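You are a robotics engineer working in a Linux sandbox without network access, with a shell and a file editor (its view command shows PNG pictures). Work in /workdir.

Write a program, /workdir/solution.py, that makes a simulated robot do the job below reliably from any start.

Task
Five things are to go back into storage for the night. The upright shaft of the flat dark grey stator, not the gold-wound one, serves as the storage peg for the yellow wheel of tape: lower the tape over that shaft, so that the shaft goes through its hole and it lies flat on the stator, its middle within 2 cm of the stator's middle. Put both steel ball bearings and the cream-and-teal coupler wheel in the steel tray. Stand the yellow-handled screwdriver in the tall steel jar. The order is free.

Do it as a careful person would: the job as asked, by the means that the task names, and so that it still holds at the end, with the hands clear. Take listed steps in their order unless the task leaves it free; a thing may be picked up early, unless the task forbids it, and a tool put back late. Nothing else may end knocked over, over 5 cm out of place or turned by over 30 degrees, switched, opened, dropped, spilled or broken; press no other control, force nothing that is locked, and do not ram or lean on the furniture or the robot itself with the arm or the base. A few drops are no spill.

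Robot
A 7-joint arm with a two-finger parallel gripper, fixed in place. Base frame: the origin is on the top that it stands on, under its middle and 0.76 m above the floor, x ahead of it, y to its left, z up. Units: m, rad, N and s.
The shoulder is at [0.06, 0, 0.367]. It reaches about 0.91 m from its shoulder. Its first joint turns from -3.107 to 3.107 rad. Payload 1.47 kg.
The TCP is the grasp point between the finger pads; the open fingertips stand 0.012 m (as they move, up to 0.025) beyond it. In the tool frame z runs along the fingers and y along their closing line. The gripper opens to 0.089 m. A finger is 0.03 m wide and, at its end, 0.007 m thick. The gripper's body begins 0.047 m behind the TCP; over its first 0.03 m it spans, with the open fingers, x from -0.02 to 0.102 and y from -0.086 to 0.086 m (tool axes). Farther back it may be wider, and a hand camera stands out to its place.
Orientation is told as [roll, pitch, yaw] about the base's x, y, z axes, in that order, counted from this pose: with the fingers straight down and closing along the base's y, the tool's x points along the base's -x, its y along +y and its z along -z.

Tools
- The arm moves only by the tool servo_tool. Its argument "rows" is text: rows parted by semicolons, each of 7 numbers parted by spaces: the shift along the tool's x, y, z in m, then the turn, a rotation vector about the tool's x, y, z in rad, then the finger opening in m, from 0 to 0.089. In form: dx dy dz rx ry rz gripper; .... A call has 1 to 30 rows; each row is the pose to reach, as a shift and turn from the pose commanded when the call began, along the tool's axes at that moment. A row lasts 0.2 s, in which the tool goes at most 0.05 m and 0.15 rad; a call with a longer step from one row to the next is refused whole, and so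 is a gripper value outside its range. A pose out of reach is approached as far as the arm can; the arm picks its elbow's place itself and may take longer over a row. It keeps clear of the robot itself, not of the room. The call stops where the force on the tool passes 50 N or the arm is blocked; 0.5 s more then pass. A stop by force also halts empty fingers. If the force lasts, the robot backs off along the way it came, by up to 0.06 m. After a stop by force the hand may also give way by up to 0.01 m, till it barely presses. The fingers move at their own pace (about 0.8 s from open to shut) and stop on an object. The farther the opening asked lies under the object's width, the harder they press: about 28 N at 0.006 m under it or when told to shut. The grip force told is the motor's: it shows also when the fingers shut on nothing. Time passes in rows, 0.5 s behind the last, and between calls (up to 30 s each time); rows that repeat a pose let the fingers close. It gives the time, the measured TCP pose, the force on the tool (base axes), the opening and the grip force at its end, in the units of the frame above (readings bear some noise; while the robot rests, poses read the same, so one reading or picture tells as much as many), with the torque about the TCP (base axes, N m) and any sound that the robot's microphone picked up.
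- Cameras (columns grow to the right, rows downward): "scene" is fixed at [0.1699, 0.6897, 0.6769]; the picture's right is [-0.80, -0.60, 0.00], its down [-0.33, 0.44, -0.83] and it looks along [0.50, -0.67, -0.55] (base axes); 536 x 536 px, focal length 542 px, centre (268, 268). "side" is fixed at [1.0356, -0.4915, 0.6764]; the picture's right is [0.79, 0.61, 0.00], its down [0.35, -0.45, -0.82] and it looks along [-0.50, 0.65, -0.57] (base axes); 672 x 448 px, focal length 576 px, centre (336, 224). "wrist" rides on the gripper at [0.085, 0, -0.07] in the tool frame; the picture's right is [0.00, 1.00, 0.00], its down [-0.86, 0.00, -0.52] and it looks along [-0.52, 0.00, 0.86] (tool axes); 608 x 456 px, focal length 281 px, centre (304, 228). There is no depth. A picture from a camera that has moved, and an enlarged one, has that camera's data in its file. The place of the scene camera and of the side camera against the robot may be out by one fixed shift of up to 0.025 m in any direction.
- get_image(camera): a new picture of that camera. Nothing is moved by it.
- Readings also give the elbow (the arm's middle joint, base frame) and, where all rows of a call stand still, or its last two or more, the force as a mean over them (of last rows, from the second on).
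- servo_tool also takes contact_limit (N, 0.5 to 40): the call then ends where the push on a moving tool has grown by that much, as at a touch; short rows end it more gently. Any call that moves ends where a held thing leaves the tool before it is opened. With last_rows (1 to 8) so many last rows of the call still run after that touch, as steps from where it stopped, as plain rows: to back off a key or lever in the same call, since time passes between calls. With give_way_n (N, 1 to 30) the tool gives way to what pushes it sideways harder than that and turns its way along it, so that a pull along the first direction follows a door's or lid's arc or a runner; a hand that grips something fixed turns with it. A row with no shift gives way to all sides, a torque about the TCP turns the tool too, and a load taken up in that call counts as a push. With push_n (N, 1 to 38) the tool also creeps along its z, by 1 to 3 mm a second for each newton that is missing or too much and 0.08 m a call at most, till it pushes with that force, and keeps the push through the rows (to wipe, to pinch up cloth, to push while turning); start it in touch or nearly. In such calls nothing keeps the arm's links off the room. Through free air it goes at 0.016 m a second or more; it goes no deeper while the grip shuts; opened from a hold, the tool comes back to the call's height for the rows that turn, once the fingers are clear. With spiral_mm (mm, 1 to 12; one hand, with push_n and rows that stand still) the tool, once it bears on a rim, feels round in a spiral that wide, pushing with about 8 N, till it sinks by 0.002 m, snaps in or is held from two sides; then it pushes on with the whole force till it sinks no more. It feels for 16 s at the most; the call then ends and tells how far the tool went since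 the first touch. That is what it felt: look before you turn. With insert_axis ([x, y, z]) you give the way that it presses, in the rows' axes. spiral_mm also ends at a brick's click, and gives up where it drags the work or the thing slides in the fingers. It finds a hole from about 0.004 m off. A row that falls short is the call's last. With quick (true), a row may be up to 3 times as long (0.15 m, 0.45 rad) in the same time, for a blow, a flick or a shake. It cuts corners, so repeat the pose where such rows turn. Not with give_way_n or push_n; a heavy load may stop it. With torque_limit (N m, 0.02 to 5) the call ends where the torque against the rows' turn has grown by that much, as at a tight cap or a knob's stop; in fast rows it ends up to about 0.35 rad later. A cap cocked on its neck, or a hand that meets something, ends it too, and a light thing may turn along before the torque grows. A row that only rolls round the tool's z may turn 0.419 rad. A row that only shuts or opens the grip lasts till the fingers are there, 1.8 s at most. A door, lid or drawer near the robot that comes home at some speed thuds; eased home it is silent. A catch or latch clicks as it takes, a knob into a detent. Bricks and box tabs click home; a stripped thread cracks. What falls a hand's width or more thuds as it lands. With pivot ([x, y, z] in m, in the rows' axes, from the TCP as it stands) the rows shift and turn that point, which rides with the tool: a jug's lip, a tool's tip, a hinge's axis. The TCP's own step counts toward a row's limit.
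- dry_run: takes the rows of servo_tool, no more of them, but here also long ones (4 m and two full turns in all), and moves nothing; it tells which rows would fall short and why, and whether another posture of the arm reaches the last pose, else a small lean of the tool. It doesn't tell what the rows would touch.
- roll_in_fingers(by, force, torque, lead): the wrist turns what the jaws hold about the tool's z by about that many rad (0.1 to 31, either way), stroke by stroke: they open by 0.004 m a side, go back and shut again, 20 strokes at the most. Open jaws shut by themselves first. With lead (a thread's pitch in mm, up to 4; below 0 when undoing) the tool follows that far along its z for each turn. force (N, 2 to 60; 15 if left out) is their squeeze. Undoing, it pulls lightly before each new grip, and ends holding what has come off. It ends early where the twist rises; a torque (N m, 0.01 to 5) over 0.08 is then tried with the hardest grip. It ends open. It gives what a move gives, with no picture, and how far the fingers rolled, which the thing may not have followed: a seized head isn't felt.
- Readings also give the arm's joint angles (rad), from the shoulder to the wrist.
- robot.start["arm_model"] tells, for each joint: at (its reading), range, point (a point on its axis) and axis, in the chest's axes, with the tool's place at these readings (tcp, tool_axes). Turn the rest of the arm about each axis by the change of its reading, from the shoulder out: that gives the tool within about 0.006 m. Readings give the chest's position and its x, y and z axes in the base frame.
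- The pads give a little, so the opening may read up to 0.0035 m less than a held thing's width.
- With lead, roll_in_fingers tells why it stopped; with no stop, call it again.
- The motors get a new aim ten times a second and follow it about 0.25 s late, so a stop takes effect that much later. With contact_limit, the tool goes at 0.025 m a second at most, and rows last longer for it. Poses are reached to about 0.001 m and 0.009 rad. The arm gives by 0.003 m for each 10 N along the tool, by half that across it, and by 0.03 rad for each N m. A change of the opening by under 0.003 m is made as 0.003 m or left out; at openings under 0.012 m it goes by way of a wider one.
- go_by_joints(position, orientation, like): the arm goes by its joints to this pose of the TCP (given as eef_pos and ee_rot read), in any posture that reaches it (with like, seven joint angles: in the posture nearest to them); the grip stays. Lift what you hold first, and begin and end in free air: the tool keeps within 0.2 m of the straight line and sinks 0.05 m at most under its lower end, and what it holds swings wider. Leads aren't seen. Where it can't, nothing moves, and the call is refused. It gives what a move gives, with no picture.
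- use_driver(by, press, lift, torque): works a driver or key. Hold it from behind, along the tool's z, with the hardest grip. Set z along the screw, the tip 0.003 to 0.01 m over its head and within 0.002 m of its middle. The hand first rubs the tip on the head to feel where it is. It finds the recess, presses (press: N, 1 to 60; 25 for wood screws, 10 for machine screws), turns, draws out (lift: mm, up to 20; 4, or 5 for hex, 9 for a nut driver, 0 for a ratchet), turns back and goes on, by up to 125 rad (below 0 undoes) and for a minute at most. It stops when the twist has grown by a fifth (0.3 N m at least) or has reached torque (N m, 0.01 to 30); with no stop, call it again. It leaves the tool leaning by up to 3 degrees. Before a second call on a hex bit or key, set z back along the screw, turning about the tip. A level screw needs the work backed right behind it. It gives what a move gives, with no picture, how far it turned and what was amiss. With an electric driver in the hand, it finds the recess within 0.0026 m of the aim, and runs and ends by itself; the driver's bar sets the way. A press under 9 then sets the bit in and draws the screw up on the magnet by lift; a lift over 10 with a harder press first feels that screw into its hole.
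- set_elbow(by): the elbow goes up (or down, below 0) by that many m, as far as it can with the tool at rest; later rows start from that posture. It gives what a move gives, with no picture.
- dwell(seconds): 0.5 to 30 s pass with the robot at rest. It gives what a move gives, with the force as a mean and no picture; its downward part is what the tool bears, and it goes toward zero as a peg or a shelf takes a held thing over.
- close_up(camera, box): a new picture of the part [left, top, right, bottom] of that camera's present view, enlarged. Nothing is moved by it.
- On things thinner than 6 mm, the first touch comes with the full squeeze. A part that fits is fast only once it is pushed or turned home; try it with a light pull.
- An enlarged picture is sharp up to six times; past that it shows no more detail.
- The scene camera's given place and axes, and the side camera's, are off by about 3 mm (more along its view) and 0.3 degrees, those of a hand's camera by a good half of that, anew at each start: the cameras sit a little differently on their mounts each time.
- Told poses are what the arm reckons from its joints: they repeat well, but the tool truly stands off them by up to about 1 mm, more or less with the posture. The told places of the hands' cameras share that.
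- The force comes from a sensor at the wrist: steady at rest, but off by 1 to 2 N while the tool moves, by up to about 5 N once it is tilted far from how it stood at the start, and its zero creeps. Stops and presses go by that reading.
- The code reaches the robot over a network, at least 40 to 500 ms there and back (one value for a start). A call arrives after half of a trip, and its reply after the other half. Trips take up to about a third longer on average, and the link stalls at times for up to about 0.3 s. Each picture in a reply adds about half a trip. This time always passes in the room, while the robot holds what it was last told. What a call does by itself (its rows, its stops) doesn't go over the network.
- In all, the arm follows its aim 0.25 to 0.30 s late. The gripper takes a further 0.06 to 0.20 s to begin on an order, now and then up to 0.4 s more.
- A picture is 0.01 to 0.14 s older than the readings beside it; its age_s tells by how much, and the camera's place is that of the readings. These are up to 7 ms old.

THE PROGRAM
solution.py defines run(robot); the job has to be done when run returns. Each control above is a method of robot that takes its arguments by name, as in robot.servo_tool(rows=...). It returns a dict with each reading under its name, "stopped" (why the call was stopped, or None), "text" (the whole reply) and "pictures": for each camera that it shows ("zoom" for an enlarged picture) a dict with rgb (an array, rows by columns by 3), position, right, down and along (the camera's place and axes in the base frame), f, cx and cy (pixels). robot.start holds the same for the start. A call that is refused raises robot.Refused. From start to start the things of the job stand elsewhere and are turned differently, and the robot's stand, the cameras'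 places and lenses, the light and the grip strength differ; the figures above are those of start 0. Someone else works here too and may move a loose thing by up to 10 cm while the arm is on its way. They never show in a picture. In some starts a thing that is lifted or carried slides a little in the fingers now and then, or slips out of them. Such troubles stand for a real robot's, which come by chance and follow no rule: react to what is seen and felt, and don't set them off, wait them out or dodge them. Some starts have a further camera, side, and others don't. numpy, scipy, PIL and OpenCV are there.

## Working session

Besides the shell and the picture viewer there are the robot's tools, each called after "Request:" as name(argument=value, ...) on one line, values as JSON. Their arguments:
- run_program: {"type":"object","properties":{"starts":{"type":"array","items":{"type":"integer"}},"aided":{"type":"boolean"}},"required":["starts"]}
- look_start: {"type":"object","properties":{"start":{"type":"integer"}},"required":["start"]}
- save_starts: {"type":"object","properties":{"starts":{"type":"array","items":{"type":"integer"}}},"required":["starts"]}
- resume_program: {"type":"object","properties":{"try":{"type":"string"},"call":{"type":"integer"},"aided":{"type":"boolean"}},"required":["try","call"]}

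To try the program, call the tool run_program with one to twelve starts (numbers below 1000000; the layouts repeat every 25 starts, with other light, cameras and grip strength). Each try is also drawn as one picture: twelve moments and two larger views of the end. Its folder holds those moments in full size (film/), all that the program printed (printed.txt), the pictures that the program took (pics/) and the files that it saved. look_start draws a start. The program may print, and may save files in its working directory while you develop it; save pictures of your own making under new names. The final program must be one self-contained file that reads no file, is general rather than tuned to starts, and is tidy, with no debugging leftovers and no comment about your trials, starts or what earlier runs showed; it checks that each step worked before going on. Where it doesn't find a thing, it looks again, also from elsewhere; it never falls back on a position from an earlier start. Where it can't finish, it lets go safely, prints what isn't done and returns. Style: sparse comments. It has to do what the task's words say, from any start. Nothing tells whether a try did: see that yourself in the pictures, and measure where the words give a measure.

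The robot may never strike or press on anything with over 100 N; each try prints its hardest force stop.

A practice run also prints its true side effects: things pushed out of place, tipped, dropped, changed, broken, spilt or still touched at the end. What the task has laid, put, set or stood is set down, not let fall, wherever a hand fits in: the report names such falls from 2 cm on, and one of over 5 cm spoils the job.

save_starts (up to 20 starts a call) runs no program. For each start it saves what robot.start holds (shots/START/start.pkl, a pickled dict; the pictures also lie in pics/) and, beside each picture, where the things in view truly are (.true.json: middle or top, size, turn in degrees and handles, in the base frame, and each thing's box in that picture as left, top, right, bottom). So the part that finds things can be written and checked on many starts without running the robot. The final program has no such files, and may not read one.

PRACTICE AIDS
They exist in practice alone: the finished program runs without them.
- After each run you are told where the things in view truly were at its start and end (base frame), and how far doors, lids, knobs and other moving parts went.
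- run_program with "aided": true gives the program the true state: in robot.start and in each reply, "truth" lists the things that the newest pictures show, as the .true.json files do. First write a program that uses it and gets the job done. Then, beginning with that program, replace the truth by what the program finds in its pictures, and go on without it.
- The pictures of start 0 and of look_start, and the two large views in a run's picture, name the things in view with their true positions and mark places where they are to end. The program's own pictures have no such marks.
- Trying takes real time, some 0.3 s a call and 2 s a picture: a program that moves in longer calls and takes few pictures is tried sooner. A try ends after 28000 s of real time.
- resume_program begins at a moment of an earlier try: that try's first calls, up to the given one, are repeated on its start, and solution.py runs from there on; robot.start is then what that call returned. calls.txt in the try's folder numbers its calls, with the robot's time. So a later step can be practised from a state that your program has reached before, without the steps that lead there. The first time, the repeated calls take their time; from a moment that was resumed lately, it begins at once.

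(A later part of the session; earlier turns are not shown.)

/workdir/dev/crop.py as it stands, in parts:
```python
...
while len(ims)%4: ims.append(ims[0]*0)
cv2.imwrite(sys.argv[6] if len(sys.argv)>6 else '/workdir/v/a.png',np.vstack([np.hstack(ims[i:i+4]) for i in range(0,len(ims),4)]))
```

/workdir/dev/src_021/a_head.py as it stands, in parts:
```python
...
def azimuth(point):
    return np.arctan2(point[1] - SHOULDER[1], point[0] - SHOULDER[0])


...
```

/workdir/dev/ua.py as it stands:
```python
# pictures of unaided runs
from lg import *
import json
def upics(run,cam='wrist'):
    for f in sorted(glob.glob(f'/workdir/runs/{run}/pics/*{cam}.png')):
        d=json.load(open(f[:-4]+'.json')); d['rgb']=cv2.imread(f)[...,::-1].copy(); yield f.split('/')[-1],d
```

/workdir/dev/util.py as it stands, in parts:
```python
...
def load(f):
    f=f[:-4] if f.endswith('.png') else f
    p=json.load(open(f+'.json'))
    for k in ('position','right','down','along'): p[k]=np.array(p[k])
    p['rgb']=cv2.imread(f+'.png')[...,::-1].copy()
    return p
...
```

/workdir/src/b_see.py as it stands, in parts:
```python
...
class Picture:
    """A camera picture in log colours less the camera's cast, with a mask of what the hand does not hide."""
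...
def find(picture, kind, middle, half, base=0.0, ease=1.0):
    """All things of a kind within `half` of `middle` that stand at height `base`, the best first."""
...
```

Request:
run_program(starts=[9084,904088,452045,773064,452048,20006,773078,904093,31038,20007,904080,20011])

```text
start 9084: the program ran to its end; ended at 221 s after 103 calls; force stops 0; side effects: none; picture: runs/030_start9084/film.png
truly, at the start (base frame, m): insulating tape roll middle [0.737, 0.161, 0.009], turned -102.0 degrees; half-stripped stator middle [0.59, 0.284, 0.013], turned 8.0 degrees; ball bearing middle [0.63, 0.013, 0.005], turned -24.0 degrees; steel parts tray middle [0.82, -0.01, 0.018], turned 90.0 degrees; ball bearing middle [0.33, 0.182, 0.005], turned -102.0 degrees; mixer coupler middle [0.636, -0.064, 0.013], turned 61.0 degrees; yellow screwdriver middle [0.433, 0.036, 0.008], turned 70.0 degrees; steel mixer jar middle [0.84, 0.148, 0.062], turned 0.0 degrees; blue pipe stand middle [0.785, 0.338, 0.048], turned 0.0 degrees; 110 mm eight-pole stator middle [0.248, 0.563, 0.289], turned 0.0 degrees; 110 mm old stator middle [0.248, 0.562, 0.262], turned 29.0 degrees; 130 mm rewound stator middle [0.384, 0.58, 0.338], turned 0.0 degrees; 130 mm burnt stator middle [0.384, 0.58, 0.312], turned 46.0 degrees; sound bar power key middle [0.323, 0.341, 0.05], slid to -0.0 (shut 0.0, open 0.002); 130 mm old stator middle [0.383, 0.581, 0.287], turned 10.0 degrees; 110 mm old stator middle [0.248, 0.564, 0.237], turned -113.0 degrees
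truly, at the end (base frame, m): insulating tape roll middle [0.588, 0.284, 0.034], turned -105.0 degrees; half-stripped stator middle [0.59, 0.284, 0.013], turned 8.0 degrees; ball bearing middle [0.752, -0.03, 0.009], turned 6.0 degrees; steel parts tray middle [0.82, -0.01, 0.018], turned 90.0 degrees; ball bearing middle [0.778, 0.018, 0.009], turned -117.0 degrees; mixer coupler middle [0.841, -0.025, 0.017], turned 65.0 degrees; yellow screwdriver middle [0.824, 0.109, 0.112], turned 119.0 degrees; steel mixer jar middle [0.84, 0.148, 0.062], turned 0.0 degrees; blue pipe stand middle [0.785, 0.338, 0.048], turned 0.0 degrees; 128 mm rewound stator middle [0.785, 0.344, 0.131], turned 0.0 degrees; rotor shell middle [0.785, 0.344, 0.12], turned 0.0 degrees; stator shaft middle [0.59, 0.284, 0.046], slid to 0.0 (shut 0.0, open 0.01); marker cap middle [0.698, 0.291, 0.006], turned -45.0 degrees; blue motor shaft middle [0.649, 0.415, 0.077], turned to -0.0 degrees (shut 0.0, open 360.0); corrugated card pad middle [0.856, 0.246, 0.001], turned 0.0 degrees; ceiling fan motor middle [0.642, 0.431, 0.028], turned 0.0 degrees
truly, parts that move: sound bar power key slides from 0 (shut) to 2 (open) mm: -0 at the start, -0 to -0 on the way, -0 at the end; stator shaft slides from 0 (shut) to 10 (open) mm: 0 at the start, 0 to 0 on the way, 0 at the end; blue motor shaft turns from 0 (shut) to 360 (open) degrees: -0 at the start, -0 to -0 on the way, -0 at the end

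start 904088: the program ran to its end; ended at 215 s after 109 calls; force stops 0; side effects: none; picture: runs/030_start904088/film.png
truly, at the start (base frame, m): insulating tape roll middle [0.714, 0.192, 0.009], turned 164.0 degrees; half-stripped stator middle [0.59, 0.284, 0.013], turned 8.0 degrees; ball bearing middle [0.608, 0.169, 0.005], turned 79.0 degrees; steel parts tray middle [0.836, -0.025, 0.018], turned 72.0 degrees; ball bearing middle [0.664, 0.107, 0.005], turned -113.0 degrees; mixer coupler middle [0.606, -0.08, 0.013], turned -149.0 degrees; yellow screwdriver middle [0.433, 0.036, 0.008], turned 70.0 degrees; steel mixer jar middle [0.848, 0.154, 0.062], turned -95.0 degrees; blue pipe stand middle [0.894, 0.359, 0.049], turned 2.0 degrees
truly, at the end (base frame, m): insulating tape roll middle [0.591, 0.283, 0.034], turned 164.0 degrees; half-stripped stator middle [0.59, 0.284, 0.013], turned 8.0 degrees; ball bearing middle [0.814, 0.008, 0.009], turned 16.0 degrees; steel parts tray middle [0.836, -0.025, 0.018], turned 72.0 degrees; ball bearing middle [0.765, -0.026, 0.009], turned -125.0 degrees; mixer coupler middle [0.862, -0.043, 0.017], turned -161.0 degrees; yellow screwdriver middle [0.84, 0.113, 0.112], turned 40.0 degrees; steel mixer jar middle [0.847, 0.154, 0.062], turned -95.0 degrees; blue pipe stand middle [0.894, 0.359, 0.049], turned 2.0 degrees; blue motor shaft middle [0.649, 0.415, 0.077], turned to -0.0 degrees (shut 0.0, open 360.0); stator shaft middle [0.59, 0.284, 0.046], slid to 0.0 (shut 0.0, open 0.01); 124 mm rewound stator middle [0.515, 0.576, 0.263], turned 0.0 degrees; split pin packet middle [0.5, 0.574, 0.278], turned 20.0 degrees; test bulb middle [0.51, 0.464, 0.1], turned 12.0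 degrees; 124 mm burnt stator middle [0.514, 0.576, 0.237], turned -17.0 degrees; 124 mm old stator middle [0.513, 0.573, 0.212], turned -167.0 degrees
truly, parts that move: stator shaft slides from 0 (shut) to 10 (open) mm: 0 at the start, 0 to 0 on the way, 0 at the end; sound bar power key slides from 0 (shut) to 2 (open) mm: -0 at the start, -0 to -0 on the way, -0 at the end; blue motor shaft turns from 0 (shut) to 360 (open) degrees: -0 at the start, -0 to -0 on the way, -0 at the end

start 452045: the program ran to its end; ended at 254 s after 131 calls; force stops 0; side effects: none; picture: runs/030_start452045/film.png
truly, at the start (base frame, m): insulating tape roll middle [0.649, 0.177, 0.009], turned 37.0 degrees; half-stripped stator middle [0.49, 0.284, 0.013], turned 8.0 degrees; ball bearing middle [0.453, 0.16, 0.005], turned 61.0 degrees; steel parts tray middle [0.72, -0.01, 0.018], turned 90.0 degrees; ball bearing middle [0.517, 0.076, 0.005], turned -158.0 degrees; mixer coupler middle [0.533, -0.08, 0.013], turned -57.0 degrees; yellow screwdriver middle [0.333, 0.036, 0.008], turned 70.0 degrees; steel mixer jar middle [0.854, 0.173, 0.061], turned -152.0 degrees; blue pipe stand middle [0.685, 0.338, 0.048], turned 0.0 degrees; 130 mm rewound stator middle [0.284, 0.58, 0.338], turned 0.0 degrees; split pin packet middle [0.4, 0.574, 0.278], turned 20.0 degrees; 130 mm burnt stator middle [0.284, 0.58, 0.312], turned 46.0 degrees; 124 mm rewound stator middle [0.415, 0.576, 0.263], turned 0.0 degrees; 130 mm old stator middle [0.283, 0.581, 0.287], turned 10.0 degrees; 124 mm burnt stator middle [0.414, 0.576, 0.237], turned -17.0 degrees; 130 mm old stator middle [0.283, 0.58, 0.262], turned -133.0 degrees
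truly, at the end (base frame, m): insulating tape roll middle [0.491, 0.285, 0.034], turned 54.0 degrees; half-stripped stator middle [0.49, 0.284, 0.013], turned 8.0 degrees; ball bearing middle [0.705, 0.016, 0.009], turned 58.0 degrees; steel parts tray middle [0.72, -0.01, 0.018], turned 90.0 degrees; ball bearing middle [0.666, -0.033, 0.009], turned -152.0 degrees; mixer coupler middle [0.766, -0.02, 0.017], turned -52.0 degrees; yellow screwdriver middle [0.849, 0.133, 0.114], turned 88.0 degrees; steel mixer jar middle [0.854, 0.173, 0.061], turned -152.0 degrees; blue pipe stand middle [0.685, 0.338, 0.048], turned 0.0 degrees; 128 mm rewound stator middle [0.685, 0.344, 0.131], turned 0.0 degrees; rotor shell middle [0.685, 0.344, 0.12], turned 0.0 degrees; blue motor shaft middle [0.549, 0.415, 0.077], turned to -0.0 degrees (shut 0.0, open 360.0); 124 mm rewound stator middle [0.415, 0.576, 0.263], turned 0.0 degrees; stator shaft middle [0.49, 0.284, 0.046], slid to 0.0 (shut 0.0, open 0.01); split pin packet middle [0.4, 0.574, 0.278], turned 20.0 degrees; brown motor shaft middle [0.666, 0.535, 0.08], turned to -0.0 degrees (shut 0.0, open 360.0)
truly, parts that move: stator shaft slides from 0 (shut) to 10 (open) mm: 0 at the start, 0 to 0 on the way, 0 at the end; blue motor shaft turns from 0 (shut) to 360 (open) degrees: -0 at the start, -0 to -0 on the way, -0 at the end; brown motor shaft turns from 0 (shut) to 360 (open) degrees: -0 at the start, -0 to -0 on the way, -0 at the end
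Setback with the screwdriver: stopped in row 7: the held thing left the tool; the commanded pose is now the measured one.

start 773064: the program ran to its end; ended at 215 s after 111 calls; force stops 0; side effects: none; picture: runs/030_start773064/film.png
truly, at the start (base frame, m): insulating tape roll middle [0.613, 0.08, 0.009], turned 21.0 degrees; half-stripped stator middle [0.54, 0.284, 0.013], turned 8.0 degrees; ball bearing middle [0.582, 0.158, 0.005], turned 169.0 degrees; steel parts tray middle [0.77, -0.01, 0.018], turned 90.0 degrees; ball bearing middle [0.29, 0.151, 0.005], turned 55.0 degrees; mixer coupler middle [0.529, -0.085, 0.013], turned -81.0 degrees; yellow screwdriver middle [0.383, 0.036, 0.008], turned 70.0 degrees; steel mixer jar middle [0.761, 0.154, 0.062], turned 108.0 degrees; blue pipe stand middle [0.735, 0.338, 0.048], turned 0.0 degrees; 130 mm rewound stator middle [0.334, 0.58, 0.338], turned 0.0 degrees; 130 mm burnt stator middle [0.334, 0.58, 0.312], turned 46.0 degrees; 130 mm old stator middle [0.333, 0.581, 0.287], turned 10.0 degrees; split pin packet middle [0.45, 0.574, 0.278], turned 20.0 degrees; 130 mm old stator middle [0.333, 0.58, 0.262], turned -133.0 degrees; 124 mm rewound stator middle [0.465, 0.576, 0.263], turned 0.0 degrees; 130 mm burnt stator middle [0.332, 0.58, 0.237], turned 94.0 degrees
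truly, at the end (base frame, m): insulating tape roll middle [0.541, 0.284, 0.034], turned 20.0 degrees; half-stripped stator middle [0.54, 0.284, 0.013], turned 8.0 degrees; ball bearing middle [0.718, -0.009, 0.009], turned 168.0 degrees; steel parts tray middle [0.77, -0.01, 0.018], turned 90.0 degrees; ball bearing middle [0.784, -0.01, 0.009], turned 54.0 degrees; mixer coupler middle [0.826, -0.027, 0.017], turned -87.0 degrees; yellow screwdriver middle [0.757, 0.112, 0.113], turned 45.0 degrees; steel mixer jar middle [0.762, 0.154, 0.062], turned 108.0 degrees; blue pipe stand middle [0.735, 0.338, 0.048], turned 0.0 degrees; 128 mm rewound stator middle [0.735, 0.344, 0.131], turned 0.0 degrees; rotor shell middle [0.735, 0.344, 0.12], turned 0.0 degrees; blue motor shaft middle [0.599, 0.415, 0.077], turned to -0.0 degrees (shut 0.0, open 360.0); 124 mm rewound stator middle [0.465, 0.576, 0.263], turned 0.0 degrees; split pin packet middle [0.45, 0.574, 0.278], turned 20.0 degrees; stator shaft middle [0.54, 0.284, 0.046], slid to -0.0 (shut 0.0, open 0.01); 124 mm burnt stator middle [0.464, 0.576, 0.237], turned -17.0 degrees
truly, parts that move: stator shaft slides from 0 (shut) to 10 (open) mm: 0 at the start, 0 to 0 on the way, -0 at the end; blue motor shaft turns from 0 (shut) to 360 (open) degrees: -0 at the start, -0 to -0 on the way, -0 at the end

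start 452048: the program ran to its end; ended at 210 s after 107 calls; force stops 0; side effects: none; picture: runs/030_start452048/film.png
truly, at the start (base frame, m): insulating tape roll middle [0.682, 0.128, 0.009], turned 166.0 degrees; half-stripped stator middle [0.54, 0.284, 0.013], turned 8.0 degrees; ball bearing middle [0.509, 0.141, 0.005], turned -175.0 degrees; steel parts tray middle [0.77, -0.01, 0.018], turned 90.0 degrees; ball bearing middle [0.282, 0.136, 0.005], turned -156.0 degrees; mixer coupler middle [0.595, 0.018, 0.013], turned 101.0 degrees; yellow screwdriver middle [0.383, 0.036, 0.008], turned 70.0 degrees; steel mixer jar middle [0.869, 0.15, 0.061], turned 169.0 degrees; blue pipe stand middle [0.735, 0.338, 0.048], turned 0.0 degrees; 130 mm rewound stator middle [0.334, 0.58, 0.338], turned 0.0 degrees; 130 mm burnt stator middle [0.334, 0.58, 0.312], turned 46.0 degrees; 130 mm old stator middle [0.333, 0.581, 0.287], turned 10.0 degrees; split pin packet middle [0.45, 0.574, 0.278], turned 20.0 degrees; 130 mm old stator middle [0.333, 0.58, 0.262], turned -133.0 degrees; 124 mm rewound stator middle [0.465, 0.576, 0.263], turned 0.0 degrees; 130 mm burnt stator middle [0.332, 0.58, 0.237], turned 94.0 degrees
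truly, at the end (base frame, m): insulating tape roll middle [0.539, 0.285, 0.034], turned 164.0 degrees; half-stripped stator middle [0.54, 0.284, 0.013], turned 8.0 degrees; ball bearing middle [0.716, 0.006, 0.009], turned -176.0 degrees; steel parts tray middle [0.77, -0.01, 0.018], turned 90.0 degrees; ball bearing middle [0.753, -0.043, 0.009], turned -130.0 degrees; mixer coupler middle [0.789, 0.014, 0.017], turned 148.0 degrees; yellow screwdriver middle [0.862, 0.111, 0.113], turned 86.0 degrees; steel mixer jar middle [0.869, 0.15, 0.061], turned 169.0 degrees; blue pipe stand middle [0.735, 0.338, 0.048], turned 0.0 degrees; 128 mm rewound stator middle [0.735, 0.344, 0.131], turned 0.0 degrees; rotor shell middle [0.735, 0.344, 0.12], turned 0.0 degrees; blue motor shaft middle [0.599, 0.415, 0.077], turned to -0.0 degrees (shut 0.0, open 360.0); stator shaft middle [0.54, 0.284, 0.046], slid to 0.0 (shut 0.0, open 0.01); 124 mm rewound stator middle [0.465, 0.576, 0.263], turned 0.0 degrees; split pin packet middle [0.45, 0.574, 0.278], turned 20.0 degrees; 124 mm burnt stator middle [0.464, 0.576, 0.237], turned -17.0 degrees
truly, parts that move: stator shaft slides from 0 (shut) to 10 (open) mm: 0 at the start, 0 to 0 on the way, 0 at the end; blue motor shaft turns from 0 (shut) to 360 (open) degrees: -0 at the start, -0 to -0 on the way, -0 at the end; brown motor shaft turns from 0 (shut) to 360 (open) degrees: -0 at the start, -0 to -0 on the way, -0 at the end

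start 20006: the program ran to its end; ended at 220 s after 105 calls; force stops 0; side effects: none; picture: runs/030_start20006/film.png
truly, at the start (base frame, m): insulating tape roll middle [0.619, 0.151, 0.009], turned -9.0 degrees; half-stripped stator middle [0.54, 0.284, 0.013], turned 8.0 degrees; ball bearing middle [0.493, -0.071, 0.005], turned 132.0 degrees; steel parts tray middle [0.77, -0.01, 0.018], turned 90.0 degrees; ball bearing middle [0.591, -0.009, 0.005], turned -102.0 degrees; mixer coupler middle [0.563, 0.057, 0.013], turned 4.0 degrees; yellow screwdriver middle [0.383, 0.036, 0.008], turned 70.0 degrees; steel mixer jar middle [0.89, 0.18, 0.061], turned 12.0 degrees; blue pipe stand middle [0.735, 0.338, 0.048], turned 0.0 degrees
truly, at the end (base frame, m): insulating tape roll middle [0.542, 0.282, 0.034], turned 11.0 degrees; half-stripped stator middle [0.54, 0.284, 0.013], turned 8.0 degrees; ball bearing middle [0.769, 0.015, 0.009], turned 145.0 degrees; steel parts tray middle [0.77, -0.01, 0.018], turned 90.0 degrees; ball bearing middle [0.719, -0.01, 0.009], turned -103.0 degrees; mixer coupler middle [0.817, -0.03, 0.017], turned -25.0 degrees; yellow screwdriver middle [0.885, 0.138, 0.113], turned 73.0 degrees; steel mixer jar middle [0.89, 0.18, 0.061], turned 12.0 degrees; blue pipe stand middle [0.735, 0.338, 0.048], turned 0.0 degrees; 128 mm rewound stator middle [0.735, 0.344, 0.131], turned 0.0 degrees; rotor shell middle [0.735, 0.344, 0.12], turned 0.0 degrees; blue motor shaft middle [0.599, 0.415, 0.077], turned to -0.0 degrees (shut 0.0, open 360.0); stator shaft middle [0.54, 0.284, 0.046], slid to 0.0 (shut 0.0, open 0.01); 124 mm rewound stator middle [0.465, 0.576, 0.263], turned 0.0 degrees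; 124 mm burnt stator middle [0.464, 0.576, 0.237], turned -17.0 degrees; test bulb middle [0.46, 0.464, 0.1], turned 12.0 degrees
truly, parts that move: stator shaft slides from 0 (shut) to 10 (open) mm: 0 at the start, 0 to 0 on the way, 0 at the end; blue motor shaft turns from 0 (shut) to 360 (open) degrees: -0 at the start, -0 to -0 on the way, -0 at the end

start 773078: the program ran to its end; ended at 275 s after 125 calls; force stops 0; side effects: none; picture: runs/030_start773078/film.png
truly, at the start (base frame, m): insulating tape roll middle [0.624, 0.155, 0.009], turned -84.0 degrees; half-stripped stator middle [0.49, 0.284, 0.013], turned 8.0 degrees; ball bearing middle [0.622, 0.234, 0.005], turned -167.0 degrees; steel parts tray middle [0.72, -0.01, 0.018], turned 90.0 degrees; ball bearing middle [0.498, 0.173, 0.005], turned 172.0 degrees; mixer coupler middle [0.561, 0.052, 0.013], turned 49.0 degrees; yellow screwdriver middle [0.333, 0.036, 0.008], turned 70.0 degrees; steel mixer jar middle [0.863, 0.151, 0.061], turned -160.0 degrees; blue pipe stand middle [0.685, 0.338, 0.048], turned 0.0 degrees; split pin packet middle [0.4, 0.574, 0.278], turned 20.0 degrees; 124 mm rewound stator middle [0.415, 0.576, 0.263], turned 0.0 degrees; 124 mm burnt stator middle [0.414, 0.576, 0.237], turned -17.0 degrees; test bulb middle [0.41, 0.464, 0.1], turned 12.0 degrees; 124 mm old stator middle [0.413, 0.573, 0.212], turned -167.0 degrees; 130 mm rewound stator middle [0.284, 0.58, 0.338], turned 0.0 degrees; 130 mm burnt stator middle [0.284, 0.58, 0.312], turned 46.0 degrees
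truly, at the end (base frame, m): insulating tape roll middle [0.492, 0.284, 0.034], turned -62.0 degrees; half-stripped stator middle [0.49, 0.284, 0.013], turned 8.0 degrees; ball bearing middle [0.666, 0.014, 0.009], turned -170.0 degrees; steel parts tray middle [0.72, -0.01, 0.018], turned 90.0 degrees; ball bearing middle [0.718, -0.033, 0.009], turned 175.0 degrees; mixer coupler middle [0.765, 0.01, 0.017], turned 17.0 degrees; yellow screwdriver middle [0.857, 0.111, 0.113], turned 86.0 degrees; steel mixer jar middle [0.863, 0.151, 0.061], turned -160.0 degrees; blue pipe stand middle [0.685, 0.338, 0.048], turned 0.0 degrees; 128 mm rewound stator middle [0.685, 0.344, 0.131], turned 0.0 degrees; rotor shell middle [0.685, 0.344, 0.12], turned 0.0 degrees; blue motor shaft middle [0.549, 0.415, 0.077], turned to -0.0 degrees (shut 0.0, open 360.0); 124 mm rewound stator middle [0.415, 0.576, 0.263], turned 0.0 degrees; stator shaft middle [0.49, 0.284, 0.046], slid to 0.0 (shut 0.0, open 0.01); brown motor shaft middle [0.666, 0.535, 0.08], turned to -0.0 degrees (shut 0.0, open 360.0); split pin packet middle [0.4, 0.574, 0.278], turned 20.0 degrees
truly, parts that move: stator shaft slides from 0 (shut) to 10 (open) mm: 0 at the start, 0 to 0 on the way, 0 at the end; blue motor shaft turns from 0 (shut) to 360 (open) degrees: -0 at the start, -0 to -0 on the way, -0 at the end; brown motor shaft turns from 0 (shut) to 360 (open) degrees: -0 at the start, -0 to -0 on the way, -0 at the end
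Setback with the coupler: it is not in the fingers.

start 904093: the program ran to its end; ended at 224 s after 116 calls; force stops 0; side effects: none; picture: runs/030_start904093/film.png
truly, at the start (base frame, m): insulating tape roll middle [0.514, 0.093, 0.009], turned 90.0 degrees; half-stripped stator middle [0.49, 0.284, 0.013], turned 8.0 degrees; ball bearing middle [0.482, 0.169, 0.005], turned -169.0 degrees; steel parts tray middle [0.732, -0.025, 0.018], turned 98.0 degrees; ball bearing middle [0.441, -0.086, 0.005], turned 5.0 degrees; mixer coupler middle [0.562, -0.074, 0.013], turned 121.0 degrees; yellow screwdriver middle [0.333, 0.036, 0.008], turned 70.0 degrees; steel mixer jar middle [0.853, 0.151, 0.061], turned 90.0 degrees; blue pipe stand middle [0.762, 0.353, 0.049], turned 167.0 degrees
truly, at the end (base frame, m): insulating tape roll middle [0.49, 0.286, 0.034], turned 98.0 degrees; half-stripped stator middle [0.49, 0.284, 0.013], turned 8.0 degrees; ball bearing middle [0.724, -0.048, 0.009], turned -166.0 degrees; steel parts tray middle [0.732, -0.025, 0.018], turned 98.0 degrees; ball bearing middle [0.678, -0.005, 0.009], turned 0.0 degrees; mixer coupler middle [0.767, 0.004, 0.017], turned 78.0 degrees; yellow screwdriver middle [0.849, 0.111, 0.112], turned 120.0 degrees; steel mixer jar middle [0.853, 0.151, 0.061], turned 90.0 degrees; blue pipe stand middle [0.762, 0.353, 0.049], turned 167.0 degrees; stator shaft middle [0.49, 0.284, 0.046], slid to 0.0 (shut 0.0, open 0.01); test probe middle [0.366, 0.168, 0.003], turned 90.0 degrees; test probe middle [0.373, 0.188, 0.003], turned 90.0 degrees; test lead middle [0.319, 0.298, 0.03]; test lead middle [0.31, 0.288, 0.028]; marker cap middle [0.598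, 0.291, 0.006], turned -45.0 degrees; blue motor shaft middle [0.549, 0.415, 0.077], turned to -0.0 degrees (shut 0.0, open 360.0)
truly, parts that move: stator shaft slides from 0 (shut) to 10 (open) mm: 0 at the start, 0 to 0 on the way, 0 at the end; blue motor shaft turns from 0 (shut) to 360 (open) degrees: -0 at the start, -0 to -0 on the way, -0 at the end
Setback with the tape: it is not in the fingers.

start 31038: the program ran to its end; ended at 207 s after 103 calls; force stops 0; side effects: none; picture: runs/030_start31038/film.png
truly, at the start (base frame, m): insulating tape roll middle [0.714, 0.192, 0.009], turned 164.0 degrees; half-stripped stator middle [0.59, 0.284, 0.013], turned 8.0 degrees; ball bearing middle [0.608, 0.169, 0.005], turned 79.0 degrees; steel parts tray middle [0.836, -0.025, 0.018], turned 72.0 degrees; ball bearing middle [0.664, 0.107, 0.005], turned -113.0 degrees; mixer coupler middle [0.606, -0.08, 0.013], turned -149.0 degrees; yellow screwdriver middle [0.433, 0.036, 0.008], turned 70.0 degrees; steel mixer jar middle [0.848, 0.154, 0.062], turned -95.0 degrees; blue pipe stand middle [0.894, 0.359, 0.049], turned 2.0 degrees; test probe middle [0.466, 0.168, 0.003], turned 90.0 degrees; test lead middle [0.41, 0.288, 0.028]; test probe middle [0.473, 0.188, 0.003], turned 90.0 degrees; test lead middle [0.419, 0.298, 0.03]; charging cable middle [0.244, 0.256, 0.029]; sound bar power key middle [0.323, 0.341, 0.05], slid to -0.0 (shut 0.0, open 0.002); charging cable plug middle [0.187, 0.269, 0.055], turned -17.0 degrees
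truly, at the end (base frame, m): insulating tape roll middle [0.59, 0.287, 0.034], turned 165.0 degrees; half-stripped stator middle [0.59, 0.284, 0.013], turned 8.0 degrees; ball bearing middle [0.76, 0.047, 0.009], turned 105.0 degrees; steel parts tray middle [0.787, -0.003, 0.018], turned 72.0 degrees; ball bearing middle [0.727, -0.007, 0.009], turned -107.0 degrees; mixer coupler middle [0.805, -0.016, 0.017], turned -142.0 degrees; yellow screwdriver middle [0.827, 0.116, 0.113], turned 121.0 degrees; steel mixer jar middle [0.846, 0.154, 0.063], turned -95.0 degrees; blue pipe stand middle [0.894, 0.359, 0.049], turned 2.0 degrees; 128 mm rewound stator middle [0.895, 0.366, 0.132], turned 2.0 degrees; stator shaft middle [0.59, 0.284, 0.046], slid to -0.0 (shut 0.0, open 0.01); rotor shell middle [0.894, 0.366, 0.121], turned 2.0 degrees; marker cap middle [0.698, 0.291, 0.006], turned -45.0 degrees; blue motor shaft middle [0.649, 0.415, 0.077], turned to -0.0 degrees (shut 0.0, open 360.0); corrugated card pad middle [0.856, 0.246, 0.001], turned 0.0 degrees; ceiling fan motor middle [0.642, 0.431, 0.028], turned 0.0 degrees
truly, parts that move: sound bar power key slides from 0 (shut) to 2 (open) mm: -0 at the start, -0 to -0 on the way, -0 at the end; stator shaft slides from 0 (shut) to 10 (open) mm: 0 at the start, 0 to 0 on the way, -0 at the end; blue motor shaft turns from 0 (shut) to 360 (open) degrees: -0 at the start, -0 to -0 on the way, -0 at the end

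start 20007: the program ran to its end; ended at 197 s after 97 calls; force stops 0; side effects: none; picture: runs/030_start20007/film.png
truly, at the start (base frame, m): insulating tape roll middle [0.732, 0.211, 0.009], turned 163.0 degrees; half-stripped stator middle [0.591, 0.252, 0.013], turned 84.0 degrees; ball bearing middle [0.362, 0.213, 0.005], turned 148.0 degrees; steel parts tray middle [0.825, -0.041, 0.018], turned -94.0 degrees; ball bearing middle [0.633, -0.042, 0.005], turned 67.0 degrees; mixer coupler middle [0.727, 0.122, 0.013], turned -62.0 degrees; yellow screwdriver middle [0.433, 0.036, 0.008], turned 70.0 degrees; steel mixer jar middle [0.924, 0.165, 0.061], turned 66.0 degrees; blue pipe stand middle [0.86, 0.342, 0.049], turned 89.0 degrees
truly, at the end (base frame, m): insulating tape roll middle [0.592, 0.251, 0.034], turned 164.0 degrees; half-stripped stator middle [0.591, 0.252, 0.013], turned 84.0 degrees; ball bearing middle [0.785, -0.011, 0.009], turned 127.0 degrees; steel parts tray middle [0.825, -0.041, 0.018], turned -94.0 degrees; ball bearing middle [0.754, -0.056, 0.009], turned 67.0 degrees; mixer coupler middle [0.834, -0.057, 0.017], turned -89.0 degrees; yellow screwdriver middle [0.919, 0.125, 0.114], turned 91.0 degrees; steel mixer jar middle [0.924, 0.165, 0.061], turned 66.0 degrees; blue pipe stand middle [0.86, 0.342, 0.049], turned 89.0 degrees; 128 mm rewound stator middle [0.854, 0.343, 0.132], turned 89.0 degrees; rotor shell middle [0.854, 0.343, 0.121], turned 89.0 degrees; corrugated card pad middle [0.856, 0.246, 0.001], turned 0.0 degrees; marker cap middle [0.698, 0.291, 0.006], turned -45.0 degrees; stator shaft middle [0.591, 0.252, 0.046], slid to -0.0 (shut 0.0, open 0.01); blue motor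 shaft middle [0.649, 0.415, 0.077], turned to -0.0 degrees (shut 0.0, open 360.0); ceiling fan motor middle [0.642, 0.431, 0.028], turned 0.0 degrees
truly, parts that move: stator shaft slides from 0 (shut) to 10 (open) mm: 0 at the start, 0 to 0 on the way, -0 at the end; sound bar power key slides from 0 (shut) to 2 (open) mm: -0 at the start, -0 to -0 on the way, -0 at the end; blue motor shaft turns from 0 (shut) to 360 (open) degrees: -0 at the start, -0 to -0 on the way, -0 at the end

start 904080: the program ran to its end; ended at 245 s after 114 calls; force stops 0; side effects: none; picture: runs/030_start904080/film.png
truly, at the start (base frame, m): insulating tape roll middle [0.521, 0.116, 0.009], turned -66.0 degrees; half-stripped stator middle [0.49, 0.284, 0.013], turned 8.0 degrees; ball bearing middle [0.642, 0.231, 0.005], turned 87.0 degrees; steel parts tray middle [0.72, -0.01, 0.018], turned 90.0 degrees; ball bearing middle [0.455, 0.145, 0.005], turned -8.0 degrees; mixer coupler middle [0.488, -0.081, 0.013], turned -47.0 degrees; yellow screwdriver middle [0.333, 0.036, 0.008], turned 70.0 degrees; steel mixer jar middle [0.845, 0.175, 0.061], turned -82.0 degrees; blue pipe stand middle [0.685, 0.338, 0.048], turned 0.0 degrees; 130 mm rewound stator middle [0.284, 0.58, 0.338], turned 0.0 degrees; 130 mm burnt stator middle [0.284, 0.58, 0.312], turned 46.0 degrees; 130 mm old stator middle [0.283, 0.581, 0.287], turned 10.0 degrees; 130 mm old stator middle [0.283, 0.58, 0.262], turned -133.0 degrees; 110 mm eight-pole stator middle [0.148, 0.563, 0.289], turned 0.0 degrees; 110 mm old stator middle [0.148, 0.562, 0.262], turned 29.0 degrees; 130 mm burnt stator middle [0.282, 0.58, 0.237], turned 94.0 degrees
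truly, at the end (base frame, m): insulating tape roll middle [0.491, 0.284, 0.034], turned -47.0 degrees; half-stripped stator middle [0.49, 0.284, 0.013], turned 8.0 degrees; ball bearing middle [0.663, -0.032, 0.009], turned 90.0 degrees; steel parts tray middle [0.72, -0.01, 0.018], turned 90.0 degrees; ball bearing middle [0.705, 0.015, 0.009], turned -15.0 degrees; mixer coupler middle [0.764, -0.02, 0.017], turned -41.0 degrees; yellow screwdriver middle [0.839, 0.136, 0.113], turned 89.0 degrees; steel mixer jar middle [0.845, 0.175, 0.061], turned -82.0 degrees; blue pipe stand middle [0.685, 0.338, 0.048], turned 0.0 degrees; 128 mm rewound stator middle [0.685, 0.344, 0.131], turned 0.0 degrees; rotor shell middle [0.685, 0.344, 0.12], turned 0.0 degrees; blue motor shaft middle [0.549, 0.415, 0.077], turned to -0.0 degrees (shut 0.0, open 360.0); 124 mm rewound stator middle [0.415, 0.576, 0.263], turned 0.0 degrees; stator shaft middle [0.49, 0.284, 0.046], slid to 0.0 (shut 0.0, open 0.01); split pin packet middle [0.4, 0.574, 0.278], turned 20.0 degrees; brown motor shaft middle [0.666, 0.535, 0.08], turned to -0.0 degrees (shut 0.0, open 360.0)
truly, parts that move: stator shaft slides from 0 (shut) to 10 (open) mm: 0 at the start, 0 to 0 on the way, 0 at the end; blue motor shaft turns from 0 (shut) to 360 (open) degrees: -0 at the start, -0 to -0 on the way, -0 at the end; brown motor shaft turns from 0 (shut) to 360 (open) degrees: -0 at the start, -0 to -0 on the way, -0 at the end

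start 20011: the program ran to its end; ended at 251 s after 122 calls; force stops 0; side effects: none; picture: runs/030_start20011/film.png
truly, at the start (base frame, m): insulating tape roll middle [0.671, 0.127, 0.009], turned 94.0 degrees; half-stripped stator middle [0.59, 0.284, 0.013], turned 8.0 degrees; ball bearing middle [0.37, 0.133, 0.005], turned -174.0 degrees; steel parts tray middle [0.82, -0.01, 0.018], turned 90.0 degrees; ball bearing middle [0.538, -0.083, 0.005], turned -125.0 degrees; mixer coupler middle [0.649, 0.045, 0.013], turned 104.0 degrees; yellow screwdriver middle [0.433, 0.036, 0.008], turned 70.0 degrees; steel mixer jar middle [0.804, 0.138, 0.061], turned 1.0 degrees; blue pipe stand middle [0.785, 0.338, 0.048], turned 0.0 degrees; 130 mm rewound stator middle [0.384, 0.58, 0.338], turned 0.0 degrees; 130 mm burnt stator middle [0.384, 0.58, 0.312], turned 46.0 degrees; 110 mm eight-pole stator middle [0.248, 0.563, 0.289], turned 0.0 degrees; 130 mm old stator middle [0.383, 0.581, 0.287], turned 10.0 degrees; 110 mm old stator middle [0.248, 0.562, 0.262], turned 29.0 degrees; 130 mm old stator middle [0.383, 0.58, 0.262], turned -133.0 degrees; 110 mm old stator middle [0.248, 0.564, 0.237], turned -113.0 degrees
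truly, at the end (base frame, m): insulating tape roll middle [0.591, 0.287, 0.034], turned 99.0 degrees; half-stripped stator middle [0.59, 0.284, 0.013], turned 8.0 degrees; ball bearing middle [0.817, 0.005, 0.009], turned 165.0 degrees; steel parts tray middle [0.82, -0.01, 0.018], turned 90.0 degrees; ball bearing middle [0.766, -0.021, 0.009], turned -101.0 degrees; mixer coupler middle [0.861, -0.026, 0.017], turned 66.0 degrees; yellow screwdriver middle [0.796, 0.098, 0.114], turned 81.0 degrees; steel mixer jar middle [0.804, 0.138, 0.061], turned 1.0 degrees; blue pipe stand middle [0.785, 0.338, 0.048], turned 0.0 degrees; 128 mm rewound stator middle [0.785, 0.344, 0.131], turned 0.0 degrees; rotor shell middle [0.785, 0.344, 0.12], turned 0.0 degrees; blue motor shaft middle [0.649, 0.415, 0.077], turned to -0.0 degrees (shut 0.0, open 360.0); 124 mm rewound stator middle [0.515, 0.576, 0.263], turned 0.0 degrees; split pin packet middle [0.5, 0.574, 0.278], turned 20.0 degrees; stator shaft middle [0.59, 0.284, 0.046], slid to 0.0 (shut 0.0, open 0.01); test bulb middle [0.51, 0.464, 0.1], turned 12.0 degrees
truly, parts that move: stator shaft slides from 0 (shut) to 10 (open) mm: 0 at the start, 0 to 0 on the way, 0 at the end; sound bar power key slides from 0 (shut) to 2 (open) mm: -0 at the start, -0 to -0 on the way, -0 at the end; blue motor shaft turns from 0 (shut) to 360 (open) degrees: -0 at the start, -0 to -0 on the way, -0 at the end
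Setback with a ball bearing: it is not in the fingers.
```

```bash
cd /workdir; cp solution.py dev/final_030.py; ls runs/030_start9084/film; cat > dev/ends.py <<'E'
import cv2,numpy as np,glob,sys,json
ims=[]
for d in sorted(glob.glob(f'/workdir/runs/{sys.argv[1]}_*')):
    im=cv2.imread(d+'/film.png'); 
    if not ims: print(im.shape)
    f=sorted(glob.glob(d+'/pics/*wrist.png'))[-2]
    im=cv2.resize(cv2.imread(f)[:400,60:560],(425,340),interpolation=cv2.INTER_AREA); cv2.putText(im,d.split('start')[1],(5,20),0,0.7,(0,0,255),2); ims.append(im)
while len(ims)%4: ims.append(ims[0]*0)
cv2.imwrite('/workdir/v/a.png',np.vstack([np.hstack(ims[i:i+4]) for i in range(0,len(ims),4)]))
E
python3 dev/ends.py 030
```

```text
00_0s.png
01_18s.png
02_47s.png
03_58s.png
04_78s.png
05_90s.png
06_112s.png
07_128s.png
08_153s.png
09_172s.png
10_206s.png
11_221s.png
(1000, 1280, 3)
```

View /workdir/v/a.png

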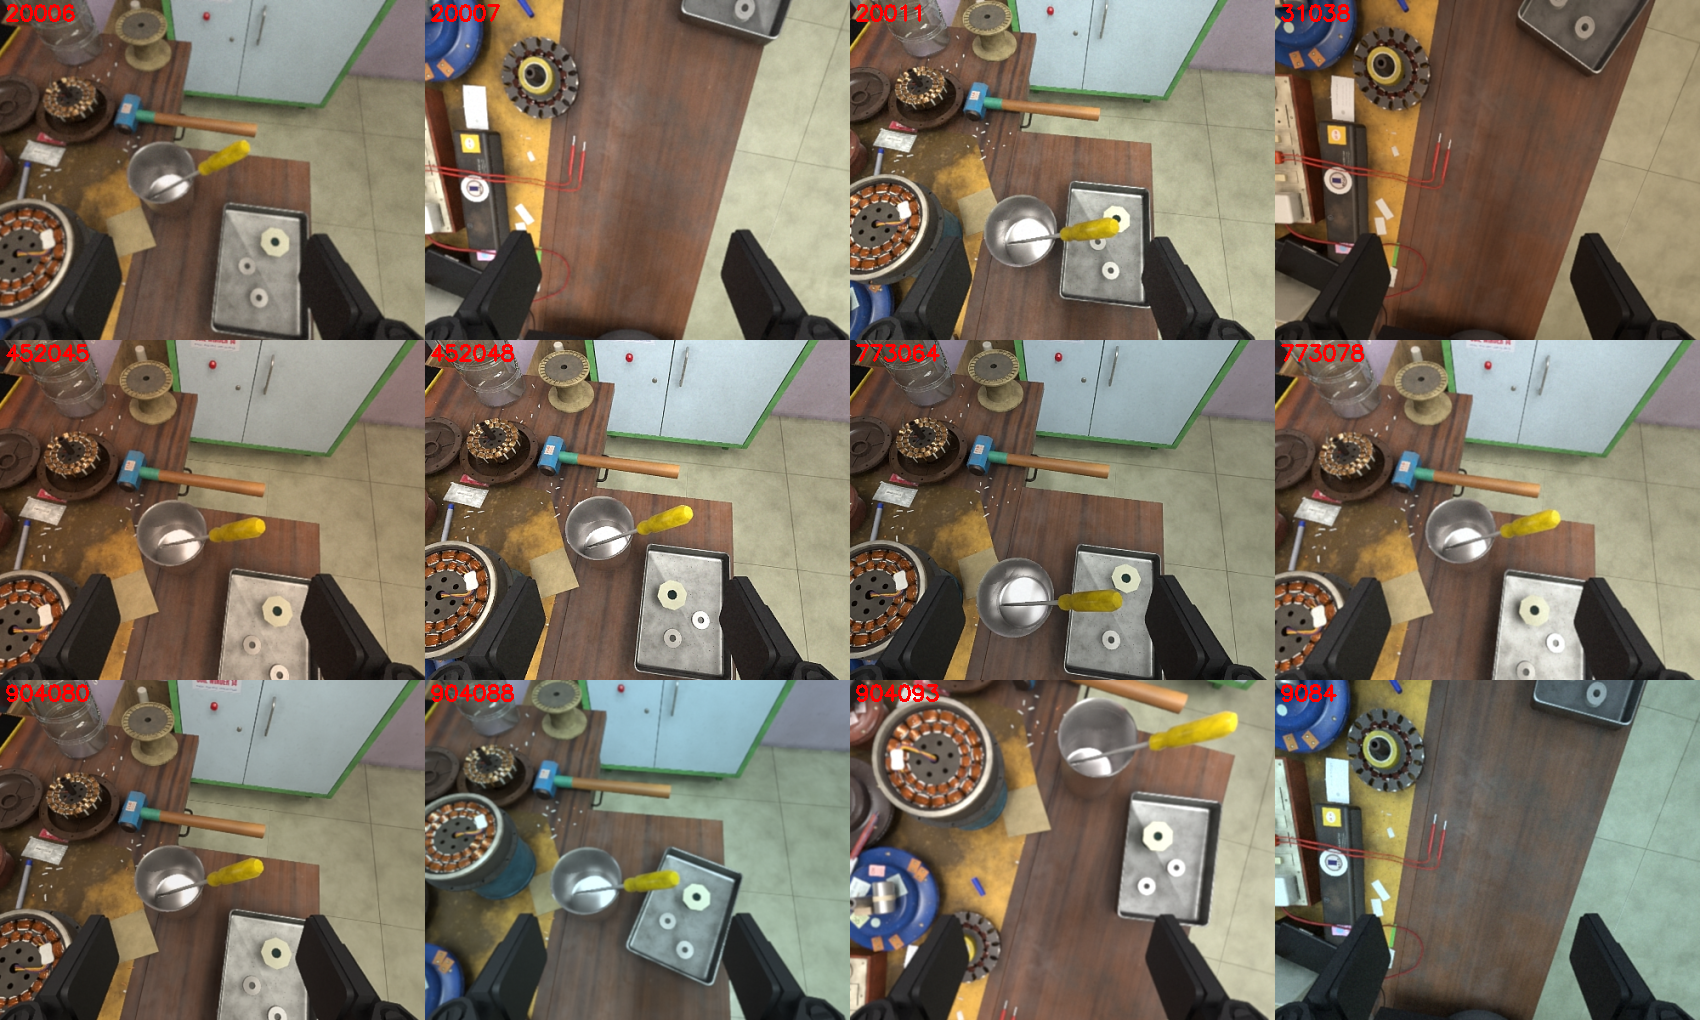

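```bash
cd /workdir; for s in 773078 904093 20011 452045; do echo == $s; cut -c1-110 runs/030_start$s/calls.txt | awk '{printf "%s | ", substr($0,1,44)} END{print ""}' | cut -c1-400; done; sed -n 1,30p runs/030_start904093/calls.txt | cut -c1-160
```

```text
== 773078
1 7.5 s servo_tool | 2 10.8 s go_by_joints | 3 11.0 s get_image | 4 19.9 s servo_tool | 5 20.1 s get_image | 6 22.4 s servo_tool | 7 22.7 s get_image | 8 25.0 s servo_tool | 9 25.2 s get_image | 10 46.0 s servo_tool | 11 46.3 s get_image | 12 48.2 s servo_tool | 13 51.5 s servo_tool | 14 53.1 s servo_tool | 15 54.4 s servo_tool | 16 57.2 s servo_tool | 17 57.4 s get_image | 18 61.1 s servo_tool | 
== 904093
1 6.2 s servo_tool | 2 9.4 s go_by_joints | 3 9.5 s get_image | 4 17.3 s servo_tool | 5 17.4 s get_image | 6 19.4 s servo_tool | 7 19.5 s get_image | 8 21.6 s servo_tool | 9 21.7 s get_image | 10 40.9 s servo_tool | 11 41.0 s get_image | 12 44.9 s servo_tool | 13 48.1 s servo_tool | 14 49.3 s servo_tool | 15 50.3 s servo_tool | 16 53.3 s servo_tool | 17 53.4 s get_image | 18 56.9 s servo_tool | 19
== 20011
1 7.1 s servo_tool | 2 10.0 s go_by_joints | 3 10.2 s get_image | 4 17.3 s servo_tool | 5 17.4 s get_image | 6 19.3 s servo_tool | 7 19.5 s get_image | 8 21.7 s servo_tool | 9 21.9 s get_image | 10 39.9 s servo_tool | 11 40.0 s get_image | 12 43.8 s servo_tool | 13 47.1 s servo_tool | 14 48.5 s servo_tool | 15 50.0 s servo_tool | 16 51.7 s servo_tool | 17 56.3 s servo_tool | 18 56.4 s get_image | 
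== 452045
1 6.2 s servo_tool | 2 9.4 s go_by_joints | 3 9.5 s get_image | 4 16.7 s servo_tool | 5 16.8 s get_image | 6 18.6 s servo_tool | 7 18.7 s get_image | 8 20.8 s servo_tool | 9 20.9 s get_image | 10 39.8 s servo_tool | 11 39.9 s get_image | 12 42.0 s servo_tool | 13 45.2 s servo_tool | 14 46.4 s servo_tool | 15 47.6 s servo_tool | 16 50.1 s servo_tool | 17 50.1 s get_image | 18 53.7 s servo_tool | 19
1 6.2 s servo_tool
2 9.4 s go_by_joints
3 9.5 s get_image
4 17.3 s servo_tool
5 17.4 s get_image
6 19.4 s servo_tool
7 19.5 s get_image
8 21.6 s servo_tool
9 21.7 s get_image
10 40.9 s servo_tool
11 41.0 s get_image
12 44.9 s servo_tool
13 48.1 s servo_tool
14 49.3 s servo_tool
15 50.3 s servo_tool
16 53.3 s servo_tool
17 53.4 s get_image
18 56.9 s servo_tool
19 57.9 s servo_tool
20 59.1 s servo_tool
21 64.0 s servo_tool
22 64.1 s get_image
23 66.5 s servo_tool
24 66.5 s get_image
25 69.1 s servo_tool
26 69.2 s get_image
27 73.8 s servo_tool
28 73.8 s get_image
29 75.7 s servo_tool
30 78.9 s servo_tool
```

```bash
cd /workdir/dev; cat > mv.py <<'E'
from ua import *
run,kind=sys.argv[1],sys.argv[2]; out=[]
for name,d in list(upics(run))[1:int(sys.argv[3])]:
    P=Picture(d); F=find(P,kind,P.position,0.42)
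    if F: out.append(name[:3]+':'+','.join('(%.3f %.3f)'%tuple(t.xy) for t in F[:2]))
print(run,kind,' '.join(out))
E
python3 mv.py 030_start904093 tape 22; python3 mv.py 030_start773078 coupler 32;  python3 mv.py 030_start20011 bearing 22; python3 mv.py 030_start31038 tray 16
```

```text
030_start904093 tape 004:(0.514 0.095) 009:(0.514 0.095) 011:(0.513 0.094) 022:(0.517 0.092) 031:(0.514 0.095) 034:(0.513 0.095) 036:(0.513 0.095) 053:(0.515 0.094) 056:(0.513 0.095) 058:(0.514 0.093) 075:(0.514 0.094) 077:(0.513 0.094) 079:(0.513 0.094)
030_start773078 coupler 004:(0.561 0.051) 009:(0.560 0.050) 012:(0.561 0.051) 023:(0.560 0.054),(0.691 0.055) 033:(0.560 0.050) 056:(0.560 0.050) 059:(0.561 0.050) 061:(0.561 0.051) 073:(0.543 0.125) 075:(0.545 0.125) 078:(0.545 0.125) 094:(0.766 0.006) 115:(0.766 0.006) 119:(0.764 0.008)
030_start20011 bearing 004:(0.535 -0.081),(0.369 0.132) 009:(0.372 0.133) 011:(0.535 -0.081),(0.369 0.132) 014:(0.535 -0.081) 025:(0.576 -0.047),(0.372 0.133) 028:(0.369 0.132),(0.573 -0.048) 031:(0.575 -0.046),(0.373 0.131) 047:(0.372 0.133),(0.764 -0.021) 050:(0.368 0.133) 064:(0.763 -0.021),(0.812 0.006) 066:(0.764 -0.020),(0.814 0.006) 069:(0.763 -0.021),(0.813 0.005) 084:(0.764 -0.020),(0.814 0.006)
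030_start31038 tray 007:(0.836 -0.019) 009:(0.836 -0.020) 031:(0.787 0.001) 033:(0.787 0.002) 053:(0.787 0.003) 055:(0.787 0.002)
```

```bash
cd /workdir/dev; python3 - <<'E'
from ua import *
for name,d in list(upics('030_start904093'))[19:30]:
    P=Picture(d)
    print(name[:3],np.round(P.position,2),[(b,t.xy.round(3),round(t.score,2)) for b in (0,0.025) for t in find(P,'tape',P.position,0.42,b)[:1]])
E
sed -n 74,100p ../runs/030_start904093/calls.txt | tr '\n' '|'
```

```text
077 [0.53 0.11 0.45] [(0, array([0.513, 0.094]), 0.98), (0.025, array([0.514, 0.095]), 0.95)]
079 [0.6  0.11 0.2 ] [(0, array([0.513, 0.094]), 0.99)]
088 [0.79 0.19 0.45] []
090 [0.65 0.16 0.44] [(0, array([0.568, 0.093]), 0.98), (0.025, array([0.573, 0.097]), 0.92)]
093 [0.52 0.12 0.45] [(0, array([0.566, 0.093]), 0.98), (0.025, array([0.564, 0.094]), 0.95)]
095 [0.65 0.1  0.2 ] [(0, array([0.568, 0.093]), 0.99)]
102 [0.54 0.3  0.18] []
109 [0.8  0.19 0.45] []
111 [0.66 0.16 0.44] []
114 [0.52 0.12 0.45] [(0, array([0.488, 0.296]), 0.9), (0.025, array([0.489, 0.287]), 0.98)]
116 [ 0.5  -0.03  0.2 ] []
74 156.0 s servo_tool|75 156.1 s get_image|76 158.2 s servo_tool|77 161.4 s servo_tool|78 162.6 s servo_tool|79 163.8 s servo_tool|80 166.8 s servo_tool|81 166.9 s get_image|82 167.8 s servo_tool|83 171.4 s servo_tool|84 172.4 s servo_tool|85 173.4 s servo_tool|86 176.4 s servo_tool|87 176.5 s get_image|88 178.9 s servo_tool|89 178.9 s get_image|90 181.5 s servo_tool|91 181.6 s get_image|92 185.0 s servo_tool|93 185.1 s get_image|94 187.3 s servo_tool|95 190.5 s servo_tool|96 191.9 s servo_tool|97 193.7 s servo_tool|98 193.8 s get_image|99 197.5 s servo_tool|100 197.6 s get_image|
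```

```bash
cd /workdir/dev; cat > dir1.py <<'E'
from lg import *
import json
cv2.setNumThreads(1)
out=[]
for d in sorted(glob.glob('/workdir/shots/*'),key=lambda s:int(s.split('/')[-1]))[40:]:
    S=pickle.load(open(d+'/start.pkl','rb')); P=Picture(S['pictures']['scene'])
    seen=[t for k in ("coupler","tape","stator") for t in find(P,k,np.array([0.4,0.0]),0.75)[:1]]
    a=float(np.median([azimuth(t.xy) for t in seen])) if seen else None
    out.append((d.split('/')[-1],len(seen),a))
print('seen counts',Counter(o[1] for o in out)); A=np.array([o[2] for o in out if o[2] is not None]); print(np.percentile(A,[0,5,50,95,100]).round(2)); print([o for o in out if o[2] is None or not -0.1<o[2]<0.7])
E
timeout 570 python3 dir1.py
```

```text
seen counts Counter({3: 98, 2: 2})
[-1.15 -0.49  0.21  0.32  0.34]
[('20008', 3, -0.5209670717845345), ('20012', 3, -1.131560452092194), ('31033', 3, -0.4515704250288585), ('31037', 3, -1.1285188631663496), ('452058', 3, -0.48933345354812313), ('773062', 3, -1.1534896364226301), ('904083', 3, -0.4747934744951729), ('904087', 3, -1.147029170372873)]
```

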